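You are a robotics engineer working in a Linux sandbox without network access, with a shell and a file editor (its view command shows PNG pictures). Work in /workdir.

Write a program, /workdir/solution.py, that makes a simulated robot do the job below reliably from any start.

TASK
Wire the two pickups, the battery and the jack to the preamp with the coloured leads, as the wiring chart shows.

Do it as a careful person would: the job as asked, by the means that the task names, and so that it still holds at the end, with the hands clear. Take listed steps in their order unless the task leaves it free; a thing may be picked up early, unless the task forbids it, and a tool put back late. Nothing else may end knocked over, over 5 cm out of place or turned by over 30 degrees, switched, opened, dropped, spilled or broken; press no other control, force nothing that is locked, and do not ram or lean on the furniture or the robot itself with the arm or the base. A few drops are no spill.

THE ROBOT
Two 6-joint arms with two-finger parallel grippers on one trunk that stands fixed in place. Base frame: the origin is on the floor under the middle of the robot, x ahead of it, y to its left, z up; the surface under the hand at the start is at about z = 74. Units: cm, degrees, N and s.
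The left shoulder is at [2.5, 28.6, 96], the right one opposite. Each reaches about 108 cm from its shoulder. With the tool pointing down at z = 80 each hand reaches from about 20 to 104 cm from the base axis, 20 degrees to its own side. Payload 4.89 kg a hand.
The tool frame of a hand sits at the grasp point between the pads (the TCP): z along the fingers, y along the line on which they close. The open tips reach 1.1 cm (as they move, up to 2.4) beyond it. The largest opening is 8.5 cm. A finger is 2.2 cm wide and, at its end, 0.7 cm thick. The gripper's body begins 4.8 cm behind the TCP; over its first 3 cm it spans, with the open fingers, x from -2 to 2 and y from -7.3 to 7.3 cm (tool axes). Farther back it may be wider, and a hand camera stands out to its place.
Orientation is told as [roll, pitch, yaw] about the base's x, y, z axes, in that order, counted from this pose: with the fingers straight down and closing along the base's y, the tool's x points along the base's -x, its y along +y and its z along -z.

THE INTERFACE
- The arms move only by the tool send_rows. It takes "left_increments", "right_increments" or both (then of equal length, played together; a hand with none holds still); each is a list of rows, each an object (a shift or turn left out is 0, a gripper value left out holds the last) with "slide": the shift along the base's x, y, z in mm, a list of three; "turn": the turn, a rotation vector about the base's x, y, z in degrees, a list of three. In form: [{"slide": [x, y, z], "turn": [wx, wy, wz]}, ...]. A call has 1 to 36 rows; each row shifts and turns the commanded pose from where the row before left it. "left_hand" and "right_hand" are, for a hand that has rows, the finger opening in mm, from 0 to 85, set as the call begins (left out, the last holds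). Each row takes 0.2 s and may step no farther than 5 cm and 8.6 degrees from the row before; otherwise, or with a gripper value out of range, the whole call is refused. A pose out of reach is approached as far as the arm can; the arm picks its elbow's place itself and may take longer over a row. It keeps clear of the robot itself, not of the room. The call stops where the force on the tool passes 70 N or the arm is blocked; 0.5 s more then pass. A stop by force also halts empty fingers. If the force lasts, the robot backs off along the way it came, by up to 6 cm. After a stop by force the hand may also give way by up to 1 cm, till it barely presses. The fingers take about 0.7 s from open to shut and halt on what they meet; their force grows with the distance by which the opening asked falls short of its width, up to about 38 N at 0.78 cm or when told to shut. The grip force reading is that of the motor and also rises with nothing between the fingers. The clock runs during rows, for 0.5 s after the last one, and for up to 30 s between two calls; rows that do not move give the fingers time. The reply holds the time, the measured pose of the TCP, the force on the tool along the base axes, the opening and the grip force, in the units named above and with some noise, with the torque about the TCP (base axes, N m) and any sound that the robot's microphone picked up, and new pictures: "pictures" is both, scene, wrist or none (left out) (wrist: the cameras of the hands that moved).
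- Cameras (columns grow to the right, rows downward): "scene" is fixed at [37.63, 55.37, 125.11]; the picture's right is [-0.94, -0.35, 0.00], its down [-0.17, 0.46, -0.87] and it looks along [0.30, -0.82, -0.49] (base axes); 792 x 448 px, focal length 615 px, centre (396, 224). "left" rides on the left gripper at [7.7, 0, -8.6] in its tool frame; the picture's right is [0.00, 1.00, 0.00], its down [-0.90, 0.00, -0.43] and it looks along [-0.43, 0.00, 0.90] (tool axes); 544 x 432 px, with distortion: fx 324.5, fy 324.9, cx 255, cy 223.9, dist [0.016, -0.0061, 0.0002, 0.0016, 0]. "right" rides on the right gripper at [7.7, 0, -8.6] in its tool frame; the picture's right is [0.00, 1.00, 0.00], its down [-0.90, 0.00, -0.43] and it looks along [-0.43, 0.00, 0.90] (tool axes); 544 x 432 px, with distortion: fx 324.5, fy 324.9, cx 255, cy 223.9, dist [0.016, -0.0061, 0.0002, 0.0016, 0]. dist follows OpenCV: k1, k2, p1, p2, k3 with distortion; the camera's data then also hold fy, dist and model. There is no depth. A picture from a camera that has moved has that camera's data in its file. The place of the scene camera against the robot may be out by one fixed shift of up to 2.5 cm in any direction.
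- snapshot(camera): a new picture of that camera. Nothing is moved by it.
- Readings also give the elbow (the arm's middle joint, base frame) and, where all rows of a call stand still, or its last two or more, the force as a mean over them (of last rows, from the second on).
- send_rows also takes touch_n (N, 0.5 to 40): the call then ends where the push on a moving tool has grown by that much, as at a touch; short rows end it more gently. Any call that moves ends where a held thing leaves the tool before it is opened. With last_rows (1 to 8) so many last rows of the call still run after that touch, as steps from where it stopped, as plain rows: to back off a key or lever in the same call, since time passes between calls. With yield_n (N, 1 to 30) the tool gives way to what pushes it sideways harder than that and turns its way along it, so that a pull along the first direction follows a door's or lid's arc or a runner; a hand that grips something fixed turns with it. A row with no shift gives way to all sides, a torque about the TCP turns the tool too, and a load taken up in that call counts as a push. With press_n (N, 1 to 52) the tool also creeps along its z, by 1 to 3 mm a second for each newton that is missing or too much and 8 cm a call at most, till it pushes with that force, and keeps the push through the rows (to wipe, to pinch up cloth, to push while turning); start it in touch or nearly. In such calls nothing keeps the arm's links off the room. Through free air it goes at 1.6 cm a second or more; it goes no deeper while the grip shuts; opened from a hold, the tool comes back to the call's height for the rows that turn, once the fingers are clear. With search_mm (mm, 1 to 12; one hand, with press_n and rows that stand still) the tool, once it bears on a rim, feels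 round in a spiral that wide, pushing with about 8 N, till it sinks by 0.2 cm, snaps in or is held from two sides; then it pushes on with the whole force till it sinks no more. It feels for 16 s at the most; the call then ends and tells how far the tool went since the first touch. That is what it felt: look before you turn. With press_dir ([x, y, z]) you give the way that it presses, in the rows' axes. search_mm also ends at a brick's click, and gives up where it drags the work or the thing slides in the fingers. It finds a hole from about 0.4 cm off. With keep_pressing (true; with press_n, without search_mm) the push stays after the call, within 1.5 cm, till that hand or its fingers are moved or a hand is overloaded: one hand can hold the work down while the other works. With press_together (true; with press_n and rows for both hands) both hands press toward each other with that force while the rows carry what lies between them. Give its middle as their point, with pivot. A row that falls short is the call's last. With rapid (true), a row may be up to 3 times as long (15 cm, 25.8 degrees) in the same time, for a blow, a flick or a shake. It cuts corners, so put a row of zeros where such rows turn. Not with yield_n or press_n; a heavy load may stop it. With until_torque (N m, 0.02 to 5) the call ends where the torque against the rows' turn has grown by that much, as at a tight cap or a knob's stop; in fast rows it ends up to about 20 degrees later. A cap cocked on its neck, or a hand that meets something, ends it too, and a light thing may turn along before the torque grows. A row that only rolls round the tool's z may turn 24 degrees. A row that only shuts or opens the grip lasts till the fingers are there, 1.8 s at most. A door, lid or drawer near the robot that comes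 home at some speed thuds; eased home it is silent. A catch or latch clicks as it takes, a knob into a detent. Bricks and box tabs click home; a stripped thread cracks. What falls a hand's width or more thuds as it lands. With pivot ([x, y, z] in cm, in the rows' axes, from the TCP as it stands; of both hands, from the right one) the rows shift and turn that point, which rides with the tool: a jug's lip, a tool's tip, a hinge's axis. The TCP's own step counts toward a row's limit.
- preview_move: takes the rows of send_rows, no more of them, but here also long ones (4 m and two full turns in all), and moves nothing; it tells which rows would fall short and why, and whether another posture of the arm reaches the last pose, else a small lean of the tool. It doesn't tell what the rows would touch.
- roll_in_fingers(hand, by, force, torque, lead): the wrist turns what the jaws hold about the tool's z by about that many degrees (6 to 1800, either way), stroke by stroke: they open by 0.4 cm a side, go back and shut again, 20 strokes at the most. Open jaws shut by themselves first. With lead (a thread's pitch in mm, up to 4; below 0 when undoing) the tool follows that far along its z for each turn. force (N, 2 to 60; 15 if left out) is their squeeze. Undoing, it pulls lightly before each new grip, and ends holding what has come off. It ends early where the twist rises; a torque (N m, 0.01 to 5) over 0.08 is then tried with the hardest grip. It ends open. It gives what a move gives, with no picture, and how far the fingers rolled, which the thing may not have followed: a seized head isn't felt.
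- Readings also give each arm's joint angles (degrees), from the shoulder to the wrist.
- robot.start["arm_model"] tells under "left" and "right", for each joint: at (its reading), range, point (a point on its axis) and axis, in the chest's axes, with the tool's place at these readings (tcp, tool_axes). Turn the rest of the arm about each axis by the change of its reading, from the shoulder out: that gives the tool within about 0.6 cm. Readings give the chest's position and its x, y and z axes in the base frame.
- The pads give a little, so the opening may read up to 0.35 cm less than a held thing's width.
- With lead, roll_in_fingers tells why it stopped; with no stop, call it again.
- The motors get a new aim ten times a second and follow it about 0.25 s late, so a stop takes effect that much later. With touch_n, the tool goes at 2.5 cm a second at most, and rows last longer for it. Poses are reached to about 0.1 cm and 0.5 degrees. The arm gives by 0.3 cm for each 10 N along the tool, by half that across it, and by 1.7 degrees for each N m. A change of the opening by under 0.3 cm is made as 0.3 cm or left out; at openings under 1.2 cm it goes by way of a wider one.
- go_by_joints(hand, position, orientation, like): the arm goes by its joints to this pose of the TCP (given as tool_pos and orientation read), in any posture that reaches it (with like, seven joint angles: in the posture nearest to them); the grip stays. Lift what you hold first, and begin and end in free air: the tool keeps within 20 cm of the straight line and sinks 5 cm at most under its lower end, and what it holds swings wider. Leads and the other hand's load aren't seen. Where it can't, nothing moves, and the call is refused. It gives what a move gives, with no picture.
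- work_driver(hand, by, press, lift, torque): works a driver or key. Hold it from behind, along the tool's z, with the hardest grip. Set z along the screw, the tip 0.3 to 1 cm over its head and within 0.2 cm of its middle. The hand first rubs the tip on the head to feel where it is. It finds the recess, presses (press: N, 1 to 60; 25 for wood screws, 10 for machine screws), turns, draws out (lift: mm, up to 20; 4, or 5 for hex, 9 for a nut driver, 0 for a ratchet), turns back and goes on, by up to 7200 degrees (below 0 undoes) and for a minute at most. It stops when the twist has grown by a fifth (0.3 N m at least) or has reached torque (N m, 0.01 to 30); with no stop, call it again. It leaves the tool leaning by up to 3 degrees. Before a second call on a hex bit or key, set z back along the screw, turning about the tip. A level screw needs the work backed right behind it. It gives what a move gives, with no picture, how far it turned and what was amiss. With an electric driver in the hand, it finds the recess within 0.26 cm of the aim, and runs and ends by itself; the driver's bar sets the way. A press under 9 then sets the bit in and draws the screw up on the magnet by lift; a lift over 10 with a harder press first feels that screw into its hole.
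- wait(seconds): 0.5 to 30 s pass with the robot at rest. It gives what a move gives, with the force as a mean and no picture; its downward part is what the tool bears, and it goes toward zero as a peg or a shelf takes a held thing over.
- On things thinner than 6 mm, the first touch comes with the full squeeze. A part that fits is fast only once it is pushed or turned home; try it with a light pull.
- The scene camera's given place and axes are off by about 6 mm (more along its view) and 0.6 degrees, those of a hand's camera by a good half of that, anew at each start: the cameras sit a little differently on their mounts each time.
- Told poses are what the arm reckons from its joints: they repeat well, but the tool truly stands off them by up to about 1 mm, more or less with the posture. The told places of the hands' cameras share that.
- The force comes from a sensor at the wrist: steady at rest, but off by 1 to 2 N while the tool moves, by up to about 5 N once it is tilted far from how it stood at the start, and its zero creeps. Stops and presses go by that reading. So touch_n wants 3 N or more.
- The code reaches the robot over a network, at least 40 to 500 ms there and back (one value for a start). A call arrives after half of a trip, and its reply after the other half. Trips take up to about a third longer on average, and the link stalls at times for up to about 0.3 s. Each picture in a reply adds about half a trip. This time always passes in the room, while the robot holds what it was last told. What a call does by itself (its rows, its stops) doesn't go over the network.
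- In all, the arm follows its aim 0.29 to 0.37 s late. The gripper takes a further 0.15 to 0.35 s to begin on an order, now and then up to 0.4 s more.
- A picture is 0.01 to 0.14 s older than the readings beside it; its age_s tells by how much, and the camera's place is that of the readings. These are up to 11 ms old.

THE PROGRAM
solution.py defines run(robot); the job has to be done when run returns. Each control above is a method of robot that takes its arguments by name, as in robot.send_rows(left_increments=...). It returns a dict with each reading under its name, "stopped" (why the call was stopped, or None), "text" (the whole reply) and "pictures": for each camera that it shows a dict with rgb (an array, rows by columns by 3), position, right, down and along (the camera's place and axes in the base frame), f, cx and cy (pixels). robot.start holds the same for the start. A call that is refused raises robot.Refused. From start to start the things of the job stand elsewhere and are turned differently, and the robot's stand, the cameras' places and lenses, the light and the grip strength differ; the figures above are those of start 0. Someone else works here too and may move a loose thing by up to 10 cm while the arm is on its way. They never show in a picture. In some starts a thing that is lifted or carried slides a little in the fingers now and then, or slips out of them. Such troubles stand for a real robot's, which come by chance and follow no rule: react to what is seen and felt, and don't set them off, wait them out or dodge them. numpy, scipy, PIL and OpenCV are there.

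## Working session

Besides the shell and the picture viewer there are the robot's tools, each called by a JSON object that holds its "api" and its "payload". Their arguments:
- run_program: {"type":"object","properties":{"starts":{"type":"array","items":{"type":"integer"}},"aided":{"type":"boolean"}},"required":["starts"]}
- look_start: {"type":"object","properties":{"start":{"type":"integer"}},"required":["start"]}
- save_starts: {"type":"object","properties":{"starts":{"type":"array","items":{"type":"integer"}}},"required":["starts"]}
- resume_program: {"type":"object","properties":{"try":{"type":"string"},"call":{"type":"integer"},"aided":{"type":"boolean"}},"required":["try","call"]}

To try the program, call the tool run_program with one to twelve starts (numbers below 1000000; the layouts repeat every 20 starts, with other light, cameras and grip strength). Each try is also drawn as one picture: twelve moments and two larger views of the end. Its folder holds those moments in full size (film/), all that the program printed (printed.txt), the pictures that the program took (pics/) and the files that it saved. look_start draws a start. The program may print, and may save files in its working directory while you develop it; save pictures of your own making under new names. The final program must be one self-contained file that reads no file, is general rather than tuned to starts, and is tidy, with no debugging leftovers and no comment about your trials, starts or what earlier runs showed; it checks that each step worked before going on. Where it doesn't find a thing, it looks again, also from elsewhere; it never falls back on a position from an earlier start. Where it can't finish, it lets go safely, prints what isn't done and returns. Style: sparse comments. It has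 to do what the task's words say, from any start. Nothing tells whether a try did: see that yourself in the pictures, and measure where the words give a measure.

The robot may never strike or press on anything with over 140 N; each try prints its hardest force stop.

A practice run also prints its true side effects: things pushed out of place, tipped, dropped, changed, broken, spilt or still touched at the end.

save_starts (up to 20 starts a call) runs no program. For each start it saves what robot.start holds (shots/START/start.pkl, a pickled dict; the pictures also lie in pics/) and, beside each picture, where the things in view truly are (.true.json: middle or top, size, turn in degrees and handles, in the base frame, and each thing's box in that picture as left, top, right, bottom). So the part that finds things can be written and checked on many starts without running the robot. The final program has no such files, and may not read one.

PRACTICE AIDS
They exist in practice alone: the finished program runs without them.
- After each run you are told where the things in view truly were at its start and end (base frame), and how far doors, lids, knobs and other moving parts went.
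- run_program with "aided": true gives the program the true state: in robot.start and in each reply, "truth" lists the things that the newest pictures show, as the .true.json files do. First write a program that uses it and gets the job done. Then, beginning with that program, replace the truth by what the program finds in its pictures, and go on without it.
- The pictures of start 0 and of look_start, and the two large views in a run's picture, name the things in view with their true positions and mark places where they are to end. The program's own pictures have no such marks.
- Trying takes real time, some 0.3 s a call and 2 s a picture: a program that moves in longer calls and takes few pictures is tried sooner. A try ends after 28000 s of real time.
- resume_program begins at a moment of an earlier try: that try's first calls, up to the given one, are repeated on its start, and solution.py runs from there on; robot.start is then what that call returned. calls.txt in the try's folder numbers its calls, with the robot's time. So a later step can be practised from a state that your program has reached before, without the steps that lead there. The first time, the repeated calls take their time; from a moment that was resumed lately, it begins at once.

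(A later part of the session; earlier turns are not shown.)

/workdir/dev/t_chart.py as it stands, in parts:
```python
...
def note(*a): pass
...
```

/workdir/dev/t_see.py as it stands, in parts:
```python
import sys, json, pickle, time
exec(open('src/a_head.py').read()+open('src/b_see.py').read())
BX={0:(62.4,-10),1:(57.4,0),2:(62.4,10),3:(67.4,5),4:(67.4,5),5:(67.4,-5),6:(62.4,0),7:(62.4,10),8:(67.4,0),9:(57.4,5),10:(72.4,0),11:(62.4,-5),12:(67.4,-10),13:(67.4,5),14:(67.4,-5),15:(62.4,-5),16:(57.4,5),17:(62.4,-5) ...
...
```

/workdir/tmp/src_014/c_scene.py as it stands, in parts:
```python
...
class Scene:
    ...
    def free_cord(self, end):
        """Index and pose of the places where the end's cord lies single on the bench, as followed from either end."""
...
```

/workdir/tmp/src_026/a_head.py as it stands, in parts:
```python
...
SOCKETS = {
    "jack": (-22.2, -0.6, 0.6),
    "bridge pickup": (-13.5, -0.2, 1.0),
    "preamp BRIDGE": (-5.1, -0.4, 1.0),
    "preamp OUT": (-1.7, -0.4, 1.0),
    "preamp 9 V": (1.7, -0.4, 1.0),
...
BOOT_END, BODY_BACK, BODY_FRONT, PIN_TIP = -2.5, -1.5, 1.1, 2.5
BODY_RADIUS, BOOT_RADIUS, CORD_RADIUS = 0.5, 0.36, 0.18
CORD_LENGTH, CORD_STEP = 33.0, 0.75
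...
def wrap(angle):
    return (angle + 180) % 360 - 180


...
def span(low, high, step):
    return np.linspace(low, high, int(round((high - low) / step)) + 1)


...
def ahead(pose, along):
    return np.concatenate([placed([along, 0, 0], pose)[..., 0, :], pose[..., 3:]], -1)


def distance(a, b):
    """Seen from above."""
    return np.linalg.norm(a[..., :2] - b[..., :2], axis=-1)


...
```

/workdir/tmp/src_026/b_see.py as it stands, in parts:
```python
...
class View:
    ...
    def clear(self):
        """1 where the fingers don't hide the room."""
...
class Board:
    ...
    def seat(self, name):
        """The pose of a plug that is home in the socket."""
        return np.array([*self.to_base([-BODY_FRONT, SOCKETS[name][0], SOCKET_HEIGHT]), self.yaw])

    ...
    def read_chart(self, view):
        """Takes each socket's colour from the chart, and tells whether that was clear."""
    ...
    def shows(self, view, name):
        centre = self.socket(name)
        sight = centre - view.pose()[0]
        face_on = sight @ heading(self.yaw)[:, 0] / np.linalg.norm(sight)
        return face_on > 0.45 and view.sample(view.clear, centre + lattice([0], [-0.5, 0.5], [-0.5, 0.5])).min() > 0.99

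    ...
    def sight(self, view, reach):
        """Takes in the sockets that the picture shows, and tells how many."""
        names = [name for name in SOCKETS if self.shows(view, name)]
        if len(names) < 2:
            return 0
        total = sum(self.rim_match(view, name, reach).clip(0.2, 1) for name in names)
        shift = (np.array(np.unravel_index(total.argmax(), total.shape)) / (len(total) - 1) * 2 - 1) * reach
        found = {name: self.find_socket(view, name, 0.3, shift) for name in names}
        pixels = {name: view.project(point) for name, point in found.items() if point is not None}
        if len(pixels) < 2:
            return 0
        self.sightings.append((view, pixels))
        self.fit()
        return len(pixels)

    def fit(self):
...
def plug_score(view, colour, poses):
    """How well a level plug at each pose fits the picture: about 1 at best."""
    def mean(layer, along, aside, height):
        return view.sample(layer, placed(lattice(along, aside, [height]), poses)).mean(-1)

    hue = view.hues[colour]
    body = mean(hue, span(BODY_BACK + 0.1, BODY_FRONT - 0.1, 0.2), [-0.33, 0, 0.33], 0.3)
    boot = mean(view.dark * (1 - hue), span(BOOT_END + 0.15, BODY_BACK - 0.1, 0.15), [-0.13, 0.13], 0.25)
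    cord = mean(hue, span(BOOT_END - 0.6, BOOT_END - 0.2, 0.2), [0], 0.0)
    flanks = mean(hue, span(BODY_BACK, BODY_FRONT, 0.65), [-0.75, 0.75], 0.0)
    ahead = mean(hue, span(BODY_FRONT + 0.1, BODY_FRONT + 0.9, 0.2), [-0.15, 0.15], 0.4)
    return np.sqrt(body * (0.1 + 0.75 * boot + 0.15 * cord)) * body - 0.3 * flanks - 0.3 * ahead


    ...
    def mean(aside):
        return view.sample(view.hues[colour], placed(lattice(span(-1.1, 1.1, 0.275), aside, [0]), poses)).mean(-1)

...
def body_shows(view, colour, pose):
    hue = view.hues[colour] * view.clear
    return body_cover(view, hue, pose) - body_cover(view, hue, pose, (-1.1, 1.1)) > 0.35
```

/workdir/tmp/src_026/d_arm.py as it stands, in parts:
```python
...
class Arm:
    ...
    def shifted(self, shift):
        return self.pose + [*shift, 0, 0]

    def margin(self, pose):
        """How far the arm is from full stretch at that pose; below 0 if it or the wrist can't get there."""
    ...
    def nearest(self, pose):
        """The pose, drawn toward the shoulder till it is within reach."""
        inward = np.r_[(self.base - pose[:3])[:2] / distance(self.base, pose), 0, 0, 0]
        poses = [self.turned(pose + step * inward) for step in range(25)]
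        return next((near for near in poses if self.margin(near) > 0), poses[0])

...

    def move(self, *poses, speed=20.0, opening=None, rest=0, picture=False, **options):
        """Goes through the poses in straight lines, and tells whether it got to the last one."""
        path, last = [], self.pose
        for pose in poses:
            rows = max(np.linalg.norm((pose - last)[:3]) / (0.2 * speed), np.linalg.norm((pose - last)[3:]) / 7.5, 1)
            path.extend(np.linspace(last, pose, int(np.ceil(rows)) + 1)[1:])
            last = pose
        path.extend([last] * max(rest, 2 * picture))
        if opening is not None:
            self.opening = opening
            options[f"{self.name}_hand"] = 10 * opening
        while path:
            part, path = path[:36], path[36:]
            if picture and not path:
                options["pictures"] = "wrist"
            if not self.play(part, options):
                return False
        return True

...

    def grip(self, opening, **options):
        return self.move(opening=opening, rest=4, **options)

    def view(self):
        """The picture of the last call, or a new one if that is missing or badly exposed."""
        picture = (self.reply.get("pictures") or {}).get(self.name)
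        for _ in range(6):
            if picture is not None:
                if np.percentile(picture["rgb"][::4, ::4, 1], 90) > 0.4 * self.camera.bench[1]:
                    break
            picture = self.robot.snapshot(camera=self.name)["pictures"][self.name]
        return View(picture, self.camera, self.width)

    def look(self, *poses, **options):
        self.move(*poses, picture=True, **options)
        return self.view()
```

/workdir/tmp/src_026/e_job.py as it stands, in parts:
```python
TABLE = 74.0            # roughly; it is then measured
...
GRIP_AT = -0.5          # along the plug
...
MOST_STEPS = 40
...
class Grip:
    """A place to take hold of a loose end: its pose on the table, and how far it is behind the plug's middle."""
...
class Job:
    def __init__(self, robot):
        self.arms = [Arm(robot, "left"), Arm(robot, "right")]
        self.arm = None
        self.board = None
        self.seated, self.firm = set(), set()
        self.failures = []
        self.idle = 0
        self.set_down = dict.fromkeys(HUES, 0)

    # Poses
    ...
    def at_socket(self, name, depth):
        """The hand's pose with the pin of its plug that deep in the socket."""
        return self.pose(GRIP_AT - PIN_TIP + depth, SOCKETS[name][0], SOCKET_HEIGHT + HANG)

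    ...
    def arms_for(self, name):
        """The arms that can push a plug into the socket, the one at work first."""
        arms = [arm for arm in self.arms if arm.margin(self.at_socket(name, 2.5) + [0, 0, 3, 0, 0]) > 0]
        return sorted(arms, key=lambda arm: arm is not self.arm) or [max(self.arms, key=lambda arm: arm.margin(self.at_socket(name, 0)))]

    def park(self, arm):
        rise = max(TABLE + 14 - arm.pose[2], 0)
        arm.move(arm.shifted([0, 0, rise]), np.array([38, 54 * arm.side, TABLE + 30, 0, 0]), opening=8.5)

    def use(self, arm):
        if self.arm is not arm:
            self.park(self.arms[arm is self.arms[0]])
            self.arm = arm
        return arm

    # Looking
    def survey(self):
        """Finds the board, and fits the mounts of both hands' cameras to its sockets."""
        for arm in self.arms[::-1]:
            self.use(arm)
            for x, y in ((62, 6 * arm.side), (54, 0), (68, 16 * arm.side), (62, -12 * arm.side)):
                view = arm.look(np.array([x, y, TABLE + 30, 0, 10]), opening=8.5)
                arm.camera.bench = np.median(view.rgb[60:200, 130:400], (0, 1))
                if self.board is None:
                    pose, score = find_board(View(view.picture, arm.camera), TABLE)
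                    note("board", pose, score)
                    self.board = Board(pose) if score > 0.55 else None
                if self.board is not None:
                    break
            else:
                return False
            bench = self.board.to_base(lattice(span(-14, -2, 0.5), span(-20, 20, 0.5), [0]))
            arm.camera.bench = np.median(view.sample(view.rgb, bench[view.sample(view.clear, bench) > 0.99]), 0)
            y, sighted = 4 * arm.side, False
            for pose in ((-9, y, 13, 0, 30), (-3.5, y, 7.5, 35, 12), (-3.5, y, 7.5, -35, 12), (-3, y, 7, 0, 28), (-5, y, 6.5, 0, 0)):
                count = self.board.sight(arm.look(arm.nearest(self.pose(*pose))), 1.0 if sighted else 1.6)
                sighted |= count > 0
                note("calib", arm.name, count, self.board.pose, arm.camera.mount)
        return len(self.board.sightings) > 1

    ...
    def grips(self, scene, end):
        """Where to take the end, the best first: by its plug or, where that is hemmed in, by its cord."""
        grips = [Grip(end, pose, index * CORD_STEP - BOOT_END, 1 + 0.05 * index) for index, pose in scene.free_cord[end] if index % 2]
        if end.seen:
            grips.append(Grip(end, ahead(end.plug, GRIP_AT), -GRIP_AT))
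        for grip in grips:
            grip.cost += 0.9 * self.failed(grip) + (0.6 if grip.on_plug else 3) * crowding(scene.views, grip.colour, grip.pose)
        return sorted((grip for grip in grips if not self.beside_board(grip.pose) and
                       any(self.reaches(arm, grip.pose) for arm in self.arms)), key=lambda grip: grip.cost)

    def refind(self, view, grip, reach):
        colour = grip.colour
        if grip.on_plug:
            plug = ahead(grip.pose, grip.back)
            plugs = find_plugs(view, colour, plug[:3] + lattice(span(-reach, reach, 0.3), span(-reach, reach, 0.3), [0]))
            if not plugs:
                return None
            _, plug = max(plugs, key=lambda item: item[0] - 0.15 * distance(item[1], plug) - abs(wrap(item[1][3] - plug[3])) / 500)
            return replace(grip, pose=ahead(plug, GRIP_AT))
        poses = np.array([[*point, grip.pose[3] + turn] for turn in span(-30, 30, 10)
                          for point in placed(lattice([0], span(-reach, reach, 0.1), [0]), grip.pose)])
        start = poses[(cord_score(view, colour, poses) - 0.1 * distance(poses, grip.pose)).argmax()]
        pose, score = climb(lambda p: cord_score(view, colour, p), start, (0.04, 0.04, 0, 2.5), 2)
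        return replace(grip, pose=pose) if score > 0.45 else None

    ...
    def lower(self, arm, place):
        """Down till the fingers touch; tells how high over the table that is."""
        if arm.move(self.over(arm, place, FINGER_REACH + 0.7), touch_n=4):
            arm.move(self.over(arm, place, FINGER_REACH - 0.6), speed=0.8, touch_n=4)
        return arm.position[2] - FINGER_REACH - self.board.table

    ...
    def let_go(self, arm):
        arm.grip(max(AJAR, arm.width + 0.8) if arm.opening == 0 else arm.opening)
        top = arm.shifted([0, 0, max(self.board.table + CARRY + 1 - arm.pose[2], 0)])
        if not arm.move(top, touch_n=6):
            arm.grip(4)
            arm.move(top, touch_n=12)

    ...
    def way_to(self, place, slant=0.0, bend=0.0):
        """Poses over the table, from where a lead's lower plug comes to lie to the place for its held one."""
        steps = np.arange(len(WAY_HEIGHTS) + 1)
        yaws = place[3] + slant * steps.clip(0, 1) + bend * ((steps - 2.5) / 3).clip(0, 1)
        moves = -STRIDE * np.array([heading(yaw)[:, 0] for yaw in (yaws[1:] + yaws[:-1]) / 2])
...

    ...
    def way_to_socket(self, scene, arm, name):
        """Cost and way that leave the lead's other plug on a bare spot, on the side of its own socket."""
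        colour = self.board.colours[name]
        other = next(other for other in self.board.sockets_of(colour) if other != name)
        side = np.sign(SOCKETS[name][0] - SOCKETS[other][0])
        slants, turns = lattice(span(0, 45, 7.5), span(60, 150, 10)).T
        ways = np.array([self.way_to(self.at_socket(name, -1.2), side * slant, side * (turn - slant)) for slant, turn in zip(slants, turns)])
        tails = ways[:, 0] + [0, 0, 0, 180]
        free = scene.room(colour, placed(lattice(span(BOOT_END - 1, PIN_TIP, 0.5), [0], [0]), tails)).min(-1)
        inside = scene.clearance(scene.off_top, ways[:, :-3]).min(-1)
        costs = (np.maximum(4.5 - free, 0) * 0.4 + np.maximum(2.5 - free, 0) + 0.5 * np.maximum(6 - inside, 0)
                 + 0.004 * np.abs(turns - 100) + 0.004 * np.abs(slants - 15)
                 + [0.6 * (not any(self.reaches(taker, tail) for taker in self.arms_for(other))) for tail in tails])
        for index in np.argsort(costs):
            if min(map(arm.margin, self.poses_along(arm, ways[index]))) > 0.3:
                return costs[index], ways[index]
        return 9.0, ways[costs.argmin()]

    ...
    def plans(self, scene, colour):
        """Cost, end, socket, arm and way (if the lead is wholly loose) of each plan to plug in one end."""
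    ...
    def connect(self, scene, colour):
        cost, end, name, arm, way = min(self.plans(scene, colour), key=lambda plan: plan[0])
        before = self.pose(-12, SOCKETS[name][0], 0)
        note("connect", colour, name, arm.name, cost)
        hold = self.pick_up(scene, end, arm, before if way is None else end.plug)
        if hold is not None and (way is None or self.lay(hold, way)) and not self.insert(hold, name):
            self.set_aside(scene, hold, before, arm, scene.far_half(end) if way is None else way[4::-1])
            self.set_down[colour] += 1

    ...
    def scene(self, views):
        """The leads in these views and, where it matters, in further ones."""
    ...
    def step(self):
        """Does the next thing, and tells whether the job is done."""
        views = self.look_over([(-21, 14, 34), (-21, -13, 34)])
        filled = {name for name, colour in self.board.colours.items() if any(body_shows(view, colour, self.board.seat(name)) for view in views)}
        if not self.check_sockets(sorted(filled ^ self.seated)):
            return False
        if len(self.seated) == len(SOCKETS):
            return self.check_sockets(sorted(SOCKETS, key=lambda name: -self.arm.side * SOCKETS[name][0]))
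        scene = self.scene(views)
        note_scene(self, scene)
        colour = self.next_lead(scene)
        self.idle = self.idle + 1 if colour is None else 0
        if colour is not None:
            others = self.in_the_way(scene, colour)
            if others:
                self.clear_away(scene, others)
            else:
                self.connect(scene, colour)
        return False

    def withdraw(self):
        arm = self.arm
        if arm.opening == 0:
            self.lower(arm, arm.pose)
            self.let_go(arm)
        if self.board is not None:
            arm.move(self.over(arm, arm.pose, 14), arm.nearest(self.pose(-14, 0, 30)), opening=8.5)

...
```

```bash
cd /workdir && python3 - <<'EOF'
import re
def sub(path, old, new):
    s = open(path).read()
    assert s.count(old) == 1, (path, old, s.count(old))
    open(path, "w").write(s.replace(old, new))
J, B, D, C, A = "src/e_job.py", "src/b_see.py", "src/d_arm.py", "src/c_scene.py", "src/a_head.py"
sub(D, '''    def grip(self, opening, **options):
        return self.move(opening=opening, rest=4, **options)''', '''    def grip(self, opening):
        return self.move(opening=opening, rest=4)''')
sub(D, '''    def move(self, *poses, speed=20.0, opening=None, rest=0, picture=False, **options):''', '''    def move(self, *poses, speed=20.0, opening=None, rest=0, picture=False, **options):''')
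sub(D, '''            if picture is not None:
                if np.percentile(picture["rgb"][::4, ::4, 1], 90) > 0.4 * self.camera.bench[1]:
                    break
''', '''            if picture is not None and np.percentile(picture["rgb"][::4, ::4, 1], 90) > 0.4 * self.camera.bench[1]:
                break
''')
sub(B, '''    ahead = mean(hue, span(BODY_FRONT + 0.1, BODY_FRONT + 0.9, 0.2), [-0.15, 0.15], 0.4)
    return np.sqrt(body * (0.1 + 0.75 * boot + 0.15 * cord)) * body - 0.3 * flanks - 0.3 * ahead''',
'''    beyond = mean(hue, span(BODY_FRONT + 0.1, BODY_FRONT + 0.9, 0.2), [-0.15, 0.15], 0.4)
    return np.sqrt(body * (0.1 + 0.75 * boot + 0.15 * cord)) * body - 0.3 * flanks - 0.3 * beyond''')
sub(J, '''        return sorted(arms, key=lambda arm: arm is not self.arm) or [max(self.arms, key=lambda arm: arm.margin(self.at_socket(name, 0)))]

    def park(self, arm):
        rise = max(TABLE + 14 - arm.pose[2], 0)
        arm.move(arm.shifted([0, 0, rise]), np.array([38, 54 * arm.side, TABLE + 30, 0, 0]), opening=8.5)

    def use(self, arm):
        if self.arm is not arm:
            self.park(self.arms[arm is self.arms[0]])
            self.arm = arm
        return arm
''', '''        nearest = max(self.arms, key=lambda arm: arm.margin(self.at_socket(name, 0)))
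        return sorted(arms, key=lambda arm: arm is not self.arm) or [nearest]

    def retreat(self, arm, pose):
        arm.move(arm.shifted([0, 0, max(TABLE + 14 - arm.pose[2], 0)]), pose, opening=8.5)

    def use(self, arm):
        """Parks the other arm."""
        if self.arm is not arm:
            other = self.arms[arm is self.arms[0]]
            self.retreat(other, np.array([38, 54 * other.side, TABLE + 30, 0, 0]))
            self.arm = arm
        return arm
''')
sub(J, '''            for pose in ((-9, y, 13, 0, 30), (-3.5, y, 7.5, 35, 12), (-3.5, y, 7.5, -35, 12), (-3, y, 7, 0, 28), (-5, y, 6.5, 0, 0)):
                count = self.board.sight(arm.look(arm.nearest(self.pose(*pose))), 1.0 if sighted else 1.6)
                note("calib", arm.name, count, self.board.pose, arm.camera.mount)
                sighted |= count > 0
''', '''            for x, z, yaw, tilt in ((-9, 13, 0, 30), (-3.5, 7.5, 35, 12), (-3.5, 7.5, -35, 12), (-3, 7, 0, 28), (-5, 6.5, 0, 0)):
                view = arm.look(arm.nearest(self.pose(x, 4 * arm.side, z, yaw, tilt)))
                sighted |= self.board.sight(view, 1.0 if sighted else 1.6)
                note("calib", arm.name, len(self.board.sightings), self.board.pose, arm.camera.mount)
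''')
sub(J, '''            y, sighted = 4 * arm.side, False
''', '''            sighted = False
''')
sub(B, '''        """Takes in the sockets that the picture shows, and tells how many."""
        names = [name for name in SOCKETS if self.shows(view, name)]
        if len(names) < 2:
            return 0''', '''        """Takes in the sockets that the picture shows, and tells whether there were enough."""
        names = [name for name in SOCKETS if self.shows(view, name)]
        if len(names) < 2:
            return False''')
sub(B, '''        if len(pixels) < 2:
            return 0
        self.sightings.append((view, pixels))
        self.fit()
        return len(pixels)''', '''        if len(pixels) < 2:
            return False
        self.sightings.append((view, pixels))
        self.fit()
        return True''')
sub(J, '''        grips = [Grip(end, pose, index * CORD_STEP - BOOT_END, 1 + 0.05 * index) for index, pose in scene.free_cord[end] if index % 2]''',
'''        grips = [Grip(end, pose, index * CORD_STEP - BOOT_END, 1 + 0.05 * index)
                 for index, pose in scene.free_cord[end] if index % 2]''')
sub(J, '''            _, plug = max(plugs, key=lambda item: item[0] - 0.15 * distance(item[1], plug) - abs(wrap(item[1][3] - plug[3])) / 500)
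            return replace(grip, pose=ahead(plug, GRIP_AT))''', '''            fits = [score - 0.15 * distance(pose, plug) - abs(wrap(pose[3] - plug[3])) / 500 for score, pose in plugs]
            return replace(grip, pose=ahead(plugs[np.argmax(fits)][1], GRIP_AT))''')
sub(J, '''        ways = np.array([self.way_to(self.at_socket(name, -1.2), side * slant, side * (turn - slant)) for slant, turn in zip(slants, turns)])''',
'''        goal = self.at_socket(name, -1.2)
        ways = np.array([self.way_to(goal, side * slant, side * (turn - slant)) for slant, turn in zip(slants, turns)])''')
sub(J, '''        filled = {name for name, colour in self.board.colours.items() if any(body_shows(view, colour, self.board.seat(name)) for view in views)}''',
'''        filled = {name for name, colour in self.board.colours.items()
                  if any(body_shows(view, colour, self.board.seat(name)) for view in views)}''')
sub(J, '''        cost, end, name, arm, way = min(self.plans(scene, colour), key=lambda plan: plan[0])
        note("connect", colour, name, arm.name, cost)''', '''        _, end, name, arm, way = min(self.plans(scene, colour), key=lambda plan: plan[0])
        note("connect", colour, name, arm.name)''')
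s = open(J).read()
i = s.index("    def withdraw(self):")
s = s[:i] + '''    def work(self):
        self.done = self.survey() and self.read_chart() and any(self.step() for _ in range(MOST_STEPS) if self.idle < 3)

    def withdraw(self):
        """Puts down what may still be held, and takes the hands clear."""
        if self.arm.opening == 0:
            self.lower(self.arm, self.arm.pose)
            self.let_go(self.arm)
        if self.board is not None:
            arm = self.use(self.arms[1])
            self.retreat(arm, arm.nearest(self.pose(-14, 0, 30)))


def run(robot):
    job = Job(robot)
    for part in (job.work, job.withdraw):
        try:
            part()
        except Exception as error:
            print("Stopped:", error)
            note(_tb.format_exc())
    if job.done:
        print("All four leads are connected.")
    else:
        unsure = [name for name in SOCKETS if name not in job.seated]
        print("Not done. Sockets without a plug that is known to be home:", ", ".join(unsure))
'''
s = s.replace("        self.idle = 0\n        self.set_down", "        self.idle = 0\n        self.done = False\n        self.set_down")
open(J, "w").write(s)
# two blank lines between the parts
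for p in (A, B, C, D, J):
    s = open(p).read().strip("\n") + "\n"
    open(p, "w").write(s if p == A else "\n\n" + s)
EOF
./final.sh; awk 'length>128 {print FILENAME": "FNR": "length}' solution.py; grep -n "park(" solution.py
python3 - <<'EOF'
import ast, sys, re, collections
src = open('/workdir/solution.py').read()
tree = ast.parse(src)
# unused functions / constants / locals
names = collections.Counter(re.findall(r"[A-Za-z_]\w*", src))
for node in ast.walk(tree):
    if isinstance(node, (ast.FunctionDef, ast.ClassDef)) and names[node.name] < 2: print("unused", node.name)
for node in tree.body:
    if isinstance(node, ast.Assign):
        for n in ast.walk(node):
            if isinstance(n, ast.Name) and isinstance(n.ctx, ast.Store) and names[n.id] < 2: print("unused const", n.id)
for fn in ast.walk(tree):
    if isinstance(fn, ast.FunctionDef):
        st = {n.id for n in ast.walk(fn) if isinstance(n, ast.Name) and isinstance(n.ctx, ast.Store)} | {a.arg for a in fn.args.args}
        ld = {n.id for n in ast.walk(fn) if isinstance(n, ast.Name) and isinstance(n.ctx, ast.Load)}
        if st - ld - {"_"}: print(fn.name, st - ld - {"_"})
print(re.findall(r"\n{4,}", src))
EOF
```

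```text
1204 solution.py
6
solution.py: 791: 133
solution.py: 852: 134
solution.py: 867: 131
solution.py: 1004: 141
solution.py: 1166: 144
solution.py: 1200: 143
unused const CORD_RADIUS
retreat {'self'}
refind {'self'}
connect {'cost'}
['\n\n\n\n']Traceback (most recent call last):
  File "<stdin>", line 46, in <module>
  File "<stdin>", line 4, in sub
AssertionError: ('src/e_job.py', '            for pose in ((-9, y, 13, 0, 30), (-3.5, y, 7.5, 35, 12), (-3.5, y, 7.5, -35, 12), (-3, y, 7, 0, 28), (-5, y, 6.5, 0, 0)):\n                count = self.board.sight(arm.look(arm.nearest(self.pose(*pose))), 1.0 if sighted else 1.6)\n                note("calib", arm.name, count, self.board.pose, arm.camera.mount)\n                sighted |= count > 0\n', 0)
```

```bash
cd /workdir && sed -n 74,125p src/e_job.py; grep -n "cost, end, name" -A2 src/e_job.py
```

```text
    def reaches(self, arm, place):
        return min(arm.margin(self.over(arm, place, height)) for height in (FINGER_REACH, CARRY)) > 0.3

    def arms_for(self, name):
        """The arms that can push a plug into the socket, the one at work first."""
        arms = [arm for arm in self.arms if arm.margin(self.at_socket(name, 2.5) + [0, 0, 3, 0, 0]) > 0]
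        nearest = max(self.arms, key=lambda arm: arm.margin(self.at_socket(name, 0)))
        return sorted(arms, key=lambda arm: arm is not self.arm) or [nearest]

    def retreat(self, arm, pose):
        arm.move(arm.shifted([0, 0, max(TABLE + 14 - arm.pose[2], 0)]), pose, opening=8.5)

    def use(self, arm):
        """Parks the other arm."""
        if self.arm is not arm:
            other = self.arms[arm is self.arms[0]]
            self.retreat(other, np.array([38, 54 * other.side, TABLE + 30, 0, 0]))
            self.arm = arm
        return arm

    # Looking

    def survey(self):
        """Finds the board, and fits the mounts of both hands' cameras to its sockets."""
        for arm in self.arms[::-1]:
            self.use(arm)
            for x, y in ((62, 6 * arm.side), (54, 0), (68, 16 * arm.side), (62, -12 * arm.side)):
                view = arm.look(np.array([x, y, TABLE + 30, 0, 10]), opening=8.5)
                arm.camera.bench = np.median(view.rgb[60:200, 130:400], (0, 1))
                if self.board is None:
                    pose, score = find_board(View(view.picture, arm.camera), TABLE)
                    note("board", pose, score)
                    self.board = Board(pose) if score > 0.55 else None
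                if self.board is not None:
                    break
            else:
                return False
            bench = self.board.to_base(lattice(span(-14, -2, 0.5), span(-20, 20, 0.5), [0]))
            arm.camera.bench = np.median(view.sample(view.rgb, bench[view.sample(view.clear, bench) > 0.99]), 0)
            y, sighted = 4 * arm.side, False
            for pose in ((-9, y, 13, 0, 30), (-3.5, y, 7.5, 35, 12), (-3.5, y, 7.5, -35, 12), (-3, y, 7, 0, 28), (-5, y, 6.5, 0, 0)):
                count = self.board.sight(arm.look(arm.nearest(self.pose(*pose))), 1.0 if sighted else 1.6)
                sighted |= count > 0
                note("calib", arm.name, count, self.board.pose, arm.camera.mount)
        return len(self.board.sightings) > 1

    def read_chart(self):
        arm = self.arm
        poses = ((-10, 0, 30, 0, 30), (-8, 0, 20, 0, 52), (-14, 8, 26, 0, 48), (-14, -8, 26, 0, 48))
        return any(self.board.read_chart(arm.look(arm.nearest(self.pose(*pose)))) for pose in poses)

    def look_over(self, poses):
473:        cost, end, name, arm, way = min(self.plans(scene, colour), key=lambda plan: plan[0])
474-        before = self.pose(-12, SOCKETS[name][0], 0)
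475-        note("connect", colour, name, arm.name, cost)
```

```bash
cd /workdir && python3 - <<'EOF'
def sub(path, old, new):
    s = open(path).read()
    assert s.count(old) == 1, (path, old, s.count(old))
    open(path, "w").write(s.replace(old, new))
J, B, D, C, A = "src/e_job.py", "src/b_see.py", "src/d_arm.py", "src/c_scene.py", "src/a_head.py"
sub(J, '''            for pose in ((-9, y, 13, 0, 30), (-3.5, y, 7.5, 35, 12), (-3.5, y, 7.5, -35, 12), (-3, y, 7, 0, 28), (-5, y, 6.5, 0, 0)):
                count = self.board.sight(arm.look(arm.nearest(self.pose(*pose))), 1.0 if sighted else 1.6)
                sighted |= count > 0
                note("calib", arm.name, count, self.board.pose, arm.camera.mount)
''', '''            for x, z, yaw, tilt in ((-9, 13, 0, 30), (-3.5, 7.5, 35, 12), (-3.5, 7.5, -35, 12), (-3, 7, 0, 28), (-5, 6.5, 0, 0)):
                view = arm.look(arm.nearest(self.pose(x, 4 * arm.side, z, yaw, tilt)))
                sighted |= self.board.sight(view, 1.0 if sighted else 1.6)
                note("calib", arm.name, len(self.board.sightings), self.board.pose, arm.camera.mount)
''')
sub(J, '''            y, sighted = 4 * arm.side, False
''', '''            sighted = False
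''')
sub(B, '''        """Takes in the sockets that the picture shows, and tells how many."""
        names = [name for name in SOCKETS if self.shows(view, name)]
        if len(names) < 2:
            return 0''', '''        """Takes in the sockets that the picture shows, and tells whether there were enough."""
        names = [name for name in SOCKETS if self.shows(view, name)]
        if len(names) < 2:
            return False''')
sub(B, '''        if len(pixels) < 2:
            return 0
        self.sightings.append((view, pixels))
        self.fit()
        return len(pixels)''', '''        if len(pixels) < 2:
            return False
        self.sightings.append((view, pixels))
        self.fit()
        return True''')
sub(J, '''        grips = [Grip(end, pose, index * CORD_STEP - BOOT_END, 1 + 0.05 * index) for index, pose in scene.free_cord[end] if index % 2]''',
'''        grips = [Grip(end, pose, index * CORD_STEP - BOOT_END, 1 + 0.05 * index)
                 for index, pose in scene.free_cord[end] if index % 2]''')
sub(J, '''            _, plug = max(plugs, key=lambda item: item[0] - 0.15 * distance(item[1], plug) - abs(wrap(item[1][3] - plug[3])) / 500)
            return replace(grip, pose=ahead(plug, GRIP_AT))''', '''            fits = [score - 0.15 * distance(pose, plug) - abs(wrap(pose[3] - plug[3])) / 500 for score, pose in plugs]
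            return replace(grip, pose=ahead(plugs[np.argmax(fits)][1], GRIP_AT))''')
sub(J, '''        ways = np.array([self.way_to(self.at_socket(name, -1.2), side * slant, side * (turn - slant)) for slant, turn in zip(slants, turns)])''',
'''        goal = self.at_socket(name, -1.2)
        ways = np.array([self.way_to(goal, side * slant, side * (turn - slant)) for slant, turn in zip(slants, turns)])''')
sub(J, '''        filled = {name for name, colour in self.board.colours.items() if any(body_shows(view, colour, self.board.seat(name)) for view in views)}''',
'''        filled = {name for name, colour in self.board.colours.items()
                  if any(body_shows(view, colour, self.board.seat(name)) for view in views)}''')
sub(J, '''        cost, end, name, arm, way = min(''', '''        _, end, name, arm, way = min(''')
sub(J, '''note("connect", colour, name, arm.name, cost)''', '''note("connect", colour, name, arm.name)''')
sub(A, "BODY_RADIUS, BOOT_RADIUS, CORD_RADIUS = 0.5, 0.36, 0.18", "BODY_RADIUS, BOOT_RADIUS = 0.5, 0.36")
s = open(J).read()
i = s.index("    def withdraw(self):")
s = s[:i] + '''    def work(self):
        self.done = self.survey() and self.read_chart() and any(self.step() for _ in range(MOST_STEPS) if self.idle < 3)

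    def withdraw(self):
        """Puts down what may still be held, and takes the hands clear."""
        if self.arm.opening == 0:
            self.lower(self.arm, self.arm.pose)
            self.let_go(self.arm)
        if self.board is not None:
            arm = self.use(self.arms[1])
            self.retreat(arm, arm.nearest(self.pose(-14, 0, 30)))


def run(robot):
    job = Job(robot)
    for part in (job.work, job.withdraw):
        try:
            part()
        except Exception as error:
            print("Stopped:", error)
            note(_tb.format_exc())
    if job.done:
        print("All four leads are connected.")
    else:
        unsure = [name for name in SOCKETS if name not in job.seated]
        print("Not done. Sockets without a plug that is known to be home:", ", ".join(unsure))
'''
assert "        self.idle = 0\n        self.set_down" in s
s = s.replace("        self.idle = 0\n        self.set_down", "        self.idle = 0\n        self.done = False\n        self.set_down")
open(J, "w").write(s)
for p in (A, B, C, D, J):
    s = open(p).read().strip("\n") + "\n"
    open(p, "w").write(s if p == A else "\n\n" + s)
EOF
grep -rn CORD_RADIUS src dev | head; ./final.sh; awk 'length>128 {print FILENAME": "FNR": "length}' solution.py; grep -n "park(" solution.py; diff -r tmp/src_026 src | grep -c '^[<>]'
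```

```text
1210 solution.py
0
solution.py: 792: 129
105
```

{"api": "run_program", "payload": {"starts": [100,101,102,103,104,105,106,107]}}

```text
start 100: the program ran to its end; ended at 985 s after 298 calls; force stops 0; side effects: none; picture: runs/027_start100/film.png
truly, at the start (base frame, cm): green lead middle [58.4, -33.1, 74.2]; green plug middle [66.9, -25.9, 74.5], turned -62.0 degrees; green plug middle [69.2, -30.1, 74.5], turned -62.0 degrees; red lead middle [55.3, -16.5, 74.2]; red plug middle [66.3, -14.5, 74.5], turned -92.0 degrees; red plug middle [66.1, -19.3, 74.5], turned -92.0 degrees; yellow lead middle [48.0, 4.0, 74.2]; yellow plug middle [59.1, 5.9, 74.5], turned -93.0 degrees; yellow plug middle [58.8, 1.1, 74.5], turned -93.0 degrees; blue lead middle [60.7, 4.9, 74.2]; blue plug middle [71.7, 6.8, 74.5], turned -93.0 degrees; blue plug middle [71.5, 2.0, 74.5], turned -93.0 degrees; knurled ring nut middle [62.4, 23.5, 75.8], turned 90.0 degrees; knurled ring nut middle [66.8, 23.5, 75.8], turned 90.0 degrees; knurled ring nut middle [71.2, 23.5, 75.8], turned 90.0 degrees; brass washer middle [62.4, 29.1, 75.7], turned 90.0 degrees
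truly, at the end (base frame, cm): green lead middle [64.8, -0.1, 75.5]; green plug middle [75.4, 3.5, 77.3], turned -90.0 degrees; green plug middle [75.4, -4.9, 77.3], turned -90.0 degrees; red lead middle [65.9, 2.2, 75.4]; red plug middle [75.4, 12.5, 77.3], turned -90.0 degrees; red plug middle [75.4, -8.3, 77.3], turned -90.0 degrees; yellow lead middle [65.8, -21.6, 75.7]; yellow plug middle [75.4, -11.7, 77.3], turned -90.0 degrees; yellow plug middle [75.4, -32.2, 77.3], turned -90.0 degrees; blue lead middle [64.9, -19.8, 75.3]; blue plug middle [75.4, -15.1, 77.3], turned -90.0 degrees; blue plug middle [75.4, -23.5, 77.3], turned -90.0 degrees; wiring chart middle [94.7, -6.6, 87.3], turned -91.0 degrees; control pot middle [65.8, 61.2, 75.6], turned -102.0 degrees; red pickup middle [53.5, 82.5, 75.0], turned -87.0 degrees; knurled ring nut middle [62.4, 23.5, 75.8], turned 90.0 degrees
All four leads are connected.

start 101: the program ran to its end; ended at 910 s after 300 calls; force stops 0; side effects: none; picture: runs/027_start101/film.png
truly, at the start (base frame, cm): green lead middle [44.3, -10.5, 74.3]; green plug middle [55.6, -11.5, 74.6], turned -109.0 degrees; green plug middle [53.9, -16.3, 74.5], turned -108.0 degrees; red lead middle [51.8, -8.6, 74.3]; red plug middle [61.4, -2.8, 74.5], turned -72.0 degrees; red plug middle [63.0, -7.4, 74.5], turned -71.0 degrees; yellow lead middle [52.4, 24.3, 74.2]; yellow plug middle [63.2, 21.3, 74.5], turned -118.0 degrees; yellow plug middle [60.9, 17.1, 74.5], turned -118.0 degrees; blue lead middle [50.3, 4.3, 74.2]; blue plug middle [60.9, 7.9, 74.5], turned -84.0 degrees; blue plug middle [61.4, 3.2, 74.5], turned -84.0 degrees; knurled ring nut middle [57.4, 33.5, 75.8], turned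 90.0 degrees; knurled ring nut middle [61.8, 33.5, 75.8], turned 90.0 degrees; brass washer middle [57.4, 39.1, 75.7], turned 90.0 degrees; knurled ring nut middle [66.2, 33.5, 75.8], turned 90.0 degrees
truly, at the end (base frame, cm): green lead middle [62.1, 6.9, 76.8]; green plug middle [70.4, 5.1, 77.3], turned -90.0 degrees; green plug middle [70.4, 13.5, 77.3], turned -90.0 degrees; red lead middle [60.9, 12.1, 75.5]; red plug middle [70.4, 22.5, 77.3], turned -90.0 degrees; red plug middle [70.4, 1.7, 77.3], turned -90.0 degrees; yellow lead middle [60.9, -11.9, 75.4]; yellow plug middle [70.4, -1.7, 77.3], turned -90.0 degrees; yellow plug middle [70.4, -22.2, 77.3], turned -90.0 degrees; blue lead middle [59.7, -9.1, 75.6]; blue plug middle [70.4, -5.1, 77.3], turned -90.0 degrees; blue plug middle [70.4, -13.5, 77.3], turned -90.0 degrees; brass washer middle [57.4, 39.1, 75.7], turned 90.0 degrees; wiring chart middle [89.4, 0.0, 87.3], turned -90.0 degrees; knurled ring nut middle [57.4, 33.5, 75.8], turned 90.0 degrees; brass washer middle [61.8, 39.1, 75.7], turned 90.0 degrees
All four leads are connected.

start 102: the program ran to its end; ended at 898 s after 286 calls; force stops 0; side effects: none; picture: runs/027_start102/film.png
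truly, at the start (base frame, cm): green lead middle [57.2, -7.7, 74.2]; green plug middle [68.4, -7.0, 74.5], turned -99.0 degrees; green plug middle [67.7, -11.7, 74.5], turned -99.0 degrees; red lead middle [59.6, 5.9, 74.2]; red plug middle [70.2, 9.2, 74.5], turned -85.0 degrees; red plug middle [70.7, 4.4, 74.5], turned -85.0 degrees; yellow lead middle [50.7, 23.6, 74.3]; yellow plug middle [62.2, 25.3, 74.5], turned -95.0 degrees; yellow plug middle [61.0, 19.9, 74.5], turned -91.0 degrees; blue lead middle [60.2, 19.3, 74.2]; blue plug middle [71.1, 21.6, 74.5], turned -91.0 degrees; blue plug middle [71.2, 16.8, 74.5], turned -90.0 degrees; knurled ring nut middle [62.4, 43.5, 75.8], turned 90.0 degrees; brass washer middle [62.4, 49.1, 75.7], turned 90.0 degrees; knurled ring nut middle [66.8, 43.5, 75.8], turned 90.0 degrees; brass washer middle [66.8, 49.1, 75.7], turned 90.0 degrees
truly, at the end (base frame, cm): green lead middle [64.8, 19.8, 75.5]; green plug middle [75.4, 23.5, 77.3], turned -90.0 degrees; green plug middle [75.4, 15.1, 77.3], turned -90.0 degrees; red lead middle [65.9, 22.2, 75.4]; red plug middle [75.4, 32.5, 77.3], turned -90.0 degrees; red plug middle [75.4, 11.7, 77.3], turned -90.0 degrees; yellow lead middle [65.9, -2.0, 75.4]; yellow plug middle [75.4, 8.3, 77.3], turned -90.0 degrees; yellow plug middle [75.4, -12.2, 77.3], turned -90.0 degrees; blue lead middle [64.8, 0.0, 75.5]; blue plug middle [75.4, 4.9, 77.3], turned -90.0 degrees; blue plug middle [75.4, -3.5, 77.3], turned -90.0 degrees; wiring chart middle [94.4, 9.9, 87.3], turned -87.0 degrees; knurled ring nut middle [62.4, 43.5, 75.8], turned 90.0 degrees; knurled ring nut middle [66.8, 43.5, 75.8], turned 90.0 degrees; brass washer middle [71.2, 49.1, 75.7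], turned 90.0 degrees
All four leads are connected.

start 103: the program ran to its end; ended at 861 s after 283 calls; force stops 0; side effects: none; picture: runs/027_start103/film.png
truly, at the start (base frame, cm): green lead middle [58.9, -13.8, 74.2]; green plug middle [69.6, -10.6, 74.5], turned -86.0 degrees; green plug middle [70.0, -15.4, 74.5], turned -86.0 degrees; red lead middle [63.5, 2.7, 74.2]; red plug middle [74.5, 0.6, 74.5], turned -113.0 degrees; red plug middle [72.6, -3.8, 74.5], turned -113.0 degrees; yellow lead middle [57.1, 20.5, 74.2]; yellow plug middle [68.3, 20.5, 74.5], turned -102.0 degrees; yellow plug middle [67.3, 15.8, 74.5], turned -102.0 degrees; blue lead middle [57.8, 10.6, 74.2]; blue plug middle [69.0, 10.9, 74.5], turned -100.0 degrees; blue plug middle [68.1, 6.2, 74.5], turned -103.0 degrees; knurled ring nut middle [67.4, 38.5, 75.8], turned 90.0 degrees; knurled ring nut middle [71.8, 38.5, 75.8], turned 90.0 degrees; brass washer middle [67.4, 44.1, 75.7], turned 90.0 degrees; brass washer middle [71.8, 44.1, 75.7], turned 90.0 degrees
truly, at the end (base frame, cm): green lead middle [69.8, 14.8, 75.5]; green plug middle [80.4, 18.5, 77.3], turned -90.0 degrees; green plug middle [80.4, 10.1, 77.3], turned -90.0 degrees; red lead middle [70.9, 17.2, 75.4]; red plug middle [80.4, 27.5, 77.3], turned -90.0 degrees; red plug middle [80.4, 6.7, 77.3], turned -90.0 degrees; yellow lead middle [70.9, -7.0, 75.4]; yellow plug middle [80.4, 3.3, 77.3], turned -90.0 degrees; yellow plug middle [80.4, -17.2, 77.3], turned -90.0 degrees; blue lead middle [69.8, -5.0, 75.5]; blue plug middle [80.4, -0.1, 77.3], turned -90.0 degrees; blue plug middle [80.4, -8.5, 77.3], turned -90.0 degrees; wiring chart middle [99.6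, 7.3, 87.3], turned -91.0 degrees; knurled ring nut middle [67.4, 38.5, 75.8], turned 90.0 degrees; knurled ring nut middle [71.8, 38.5, 75.8], turned 90.0 degrees; knurled ring nut middle [76.2, 38.5, 75.8], turned 90.0 degrees
All four leads are connected.

start 104: the program ran to its end; ended at 920 s after 303 calls; force stops 0; side effects: none; picture: runs/027_start104/film.png
truly, at the start (base frame, cm): green lead middle [58.6, -9.3, 74.2]; green plug middle [69.8, -10.1, 74.5], turned -106.0 degrees; green plug middle [68.5, -14.7, 74.5], turned -106.0 degrees; red lead middle [60.8, 1.9, 74.2]; red plug middle [71.8, 3.9, 74.5], turned -92.0 degrees; red plug middle [71.6, -0.9, 74.5], turned -92.0 degrees; yellow lead middle [64.3, 19.7, 74.2]; yellow plug middle [75.2, 22.2, 74.5], turned -89.0 degrees; yellow plug middle [75.3, 17.4, 74.5], turned -89.0 degrees; blue lead middle [60.3, 10.8, 74.2]; blue plug middle [71.2, 13.4, 74.5], turned -89.0 degrees; blue plug middle [71.3, 8.6, 74.5], turned -89.0 degrees; knurled ring nut middle [67.4, 38.5, 75.8], turned 90.0 degrees; knurled ring nut middle [71.8, 38.5, 75.8], turned 90.0 degrees; brass washer middle [67.4, 44.1, 75.7], turned 90.0 degrees; knurled ring nut middle [76.2, 38.5, 75.8], turned 90.0 degrees
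truly, at the end (base frame, cm): green lead middle [69.8, 15.0, 75.5]; green plug middle [80.4, 18.5, 77.3], turned -90.0 degrees; green plug middle [80.4, 10.1, 77.3], turned -90.0 degrees; red lead middle [70.9, 17.3, 75.4]; red plug middle [80.4, 27.5, 77.3], turned -90.0 degrees; red plug middle [80.4, 6.7, 77.3], turned -90.0 degrees; yellow lead middle [70.9, -6.8, 75.5]; yellow plug middle [80.4, 3.3, 77.3], turned -90.0 degrees; yellow plug middle [80.4, -17.2, 77.3], turned -90.0 degrees; blue lead middle [69.8, -3.9, 75.5]; blue plug middle [80.4, -0.1, 77.3], turned -90.0 degrees; blue plug middle [80.4, -8.5, 77.3], turned -90.0 degrees; wiring chart middle [100.1, 3.0, 87.3], turned -90.0 degrees; knurled ring nut middle [67.4, 38.5, 75.8], turned 90.0 degrees; knurled ring nut middle [71.8, 38.5, 75.8], turned 90.0 degrees; knurled ring nut middle [76.2, 38.5, 75.8], turned 90.0 degrees
All four leads are connected.

start 105: the program ran to its end; ended at 970 s after 299 calls; force stops 0; side effects: none; picture: runs/027_start105/film.png
truly, at the start (base frame, cm): green lead middle [62.8, -31.2, 74.2]; green plug middle [71.5, -24.2, 74.5], turned -64.0 degrees; green plug middle [73.7, -28.5, 74.5], turned -64.0 degrees; red lead middle [61.1, -16.2, 74.2]; red plug middle [71.2, -11.4, 74.5], turned -77.0 degrees; red plug middle [72.3, -16.1, 74.5], turned -77.0 degrees; yellow lead middle [59.6, 14.5, 74.2]; yellow plug middle [70.7, 14.0, 74.5], turned -105.0 degrees; yellow plug middle [69.5, 9.3, 74.5], turned -105.0 degrees; blue lead middle [63.9, 5.5, 74.2]; blue plug middle [74.4, 1.7, 74.5], turned -122.0 degrees; blue plug middle [71.9, -2.4, 74.5], turned -122.0 degrees; knurled ring nut middle [67.4, 28.5, 75.8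], turned 90.0 degrees; brass washer middle [67.4, 34.1, 75.7], turned 90.0 degrees; knurled ring nut middle [71.8, 28.5, 75.8], turned 90.0 degrees; brass washer middle [71.8, 34.1, 75.7], turned 90.0 degrees
truly, at the end (base frame, cm): green lead middle [69.8, 4.7, 75.5]; green plug middle [80.4, 8.5, 77.3], turned -90.0 degrees; green plug middle [80.4, 0.1, 77.3], turned -90.0 degrees; red lead middle [70.9, 7.2, 75.5]; red plug middle [80.4, 17.5, 77.3], turned -90.0 degrees; red plug middle [80.4, -3.3, 77.3], turned -90.0 degrees; yellow lead middle [70.9, -17.1, 75.4]; yellow plug middle [80.4, -6.7, 77.3], turned -90.0 degrees; yellow plug middle [80.4, -27.2, 77.3], turned -90.0 degrees; blue lead middle [69.9, -15.4, 75.5]; blue plug middle [80.4, -10.1, 77.3], turned -90.0 degrees; blue plug middle [80.4, -18.5, 77.3], turned -90.0 degrees; wiring chart middle [99.5, -4.6, 87.3], turned -92.0 degrees; knurled ring nut middle [67.4, 28.5, 75.8], turned 90.0 degrees; knurled ring nut middle [71.8, 28.5, 75.8], turned 90.0 degrees; knurled ring nut middle [76.2, 28.5, 75.8], turned 90.0 degrees
All four leads are connected.

start 106: the program ran to its end; ended at 1001 s after 308 calls; force stops 0; side effects: none; picture: runs/027_start106/film.png
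truly, at the start (base frame, cm): green lead middle [55.0, -19.4, 74.2]; green plug middle [64.6, -13.6, 74.5], turned -71.0 degrees; green plug middle [66.1, -18.2, 74.5], turned -71.0 degrees; red lead middle [59.7, -0.8, 74.2]; red plug middle [71.7, -2.2, 74.5], turned -105.0 degrees; red plug middle [68.5, -5.3, 74.5], turned -94.0 degrees; yellow lead middle [57.2, 18.1, 74.2]; yellow plug middle [68.2, 16.7, 74.5], turned -110.0 degrees; yellow plug middle [66.6, 12.2, 74.5], turned -110.0 degrees; blue lead middle [60.1, 4.0, 74.4]; blue plug middle [70.4, 7.9, 74.5], turned -80.0 degrees; blue plug middle [71.3, 3.8, 74.5], turned -85.0 degrees; knurled ring nut middle [62.4, 33.5, 75.8], turned 90.0 degrees; knurled ring nut middle [66.8, 33.5, 75.8], turned 90.0 degrees; brass washer middle [62.4, 39.1, 75.7], turned 90.0 degrees; knurled ring nut middle [71.2, 33.5, 75.8], turned 90.0 degrees
truly, at the end (base frame, cm): green lead middle [64.8, 9.8, 75.5]; green plug middle [75.4, 13.5, 77.3], turned -90.0 degrees; green plug middle [75.4, 5.1, 77.3], turned -90.0 degrees; red lead middle [65.9, 12.2, 75.4]; red plug middle [75.4, 22.5, 77.3], turned -90.0 degrees; red plug middle [75.4, 1.7, 77.3], turned -90.0 degrees; yellow lead middle [66.0, -12.0, 75.3]; yellow plug middle [75.4, -1.7, 77.3], turned -90.0 degrees; yellow plug middle [75.4, -22.2, 77.3], turned -90.0 degrees; blue lead middle [64.8, -9.7, 75.6]; blue plug middle [75.4, -5.1, 77.3], turned -90.0 degrees; blue plug middle [75.4, -13.5, 77.3], turned -90.0 degrees; wiring chart middle [94.8, -0.2, 87.3], turned -89.0 degrees; knurled ring nut middle [66.8, 33.5, 75.8], turned 90.0 degrees; knurled ring nut middle [71.2, 33.5, 75.8], turned 90.0 degrees
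All four leads are connected.

start 107: the program ran to its end; ended at 860 s after 282 calls; force stops 0; side effects: none; picture: runs/027_start107/film.png
truly, at the start (base frame, cm): green lead middle [59.6, -6.9, 74.2]; green plug middle [70.4, -10.0, 74.5], turned -119.0 degrees; green plug middle [68.1, -14.2, 74.5], turned -119.0 degrees; red lead middle [58.1, 11.2, 74.3]; red plug middle [68.4, 7.0, 74.5], turned -122.0 degrees; red plug middle [65.8, 2.9, 74.5], turned -126.0 degrees; yellow lead middle [48.4, 22.7, 74.2]; yellow plug middle [59.2, 25.5, 74.5], turned -88.0 degrees; yellow plug middle [59.4, 20.8, 74.5], turned -88.0 degrees; blue lead middle [59.2, 17.4, 74.3]; blue plug middle [69.7, 21.2, 74.5], turned -81.0 degrees; blue plug middle [70.3, 16.6, 74.5], turned -86.0 degrees; knurled ring nut middle [62.4, 43.5, 75.8], turned 90.0 degrees; knurled ring nut middle [66.8, 43.5, 75.8], turned 90.0 degrees; brass washer middle [62.4, 49.1, 75.7], turned 90.0 degrees; brass washer middle [66.8, 49.1, 75.7], turned 90.0 degrees
truly, at the end (base frame, cm): green lead middle [64.8, 19.8, 75.5]; green plug middle [75.4, 23.5, 77.3], turned -90.0 degrees; green plug middle [75.4, 15.1, 77.3], turned -90.0 degrees; red lead middle [65.9, 22.2, 75.4]; red plug middle [75.4, 32.5, 77.3], turned -90.0 degrees; red plug middle [75.4, 11.7, 77.3], turned -90.0 degrees; yellow lead middle [65.8, -1.7, 75.7]; yellow plug middle [75.4, 8.3, 77.3], turned -90.0 degrees; yellow plug middle [75.4, -12.2, 77.3], turned -90.0 degrees; blue lead middle [64.8, 0.7, 75.3]; blue plug middle [75.4, 4.9, 77.3], turned -90.0 degrees; blue plug middle [75.4, -3.5, 77.3], turned -90.0 degrees; wiring chart middle [94.8, 14.5, 87.3], turned -89.0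 degrees; knurled ring nut middle [66.8, 43.5, 75.8], turned 90.0 degrees; brass washer middle [71.2, 49.1, 75.7], turned 90.0 degrees; knurled ring nut middle [71.2, 43.5, 75.8], turned 90.0 degrees
All four leads are connected.
```

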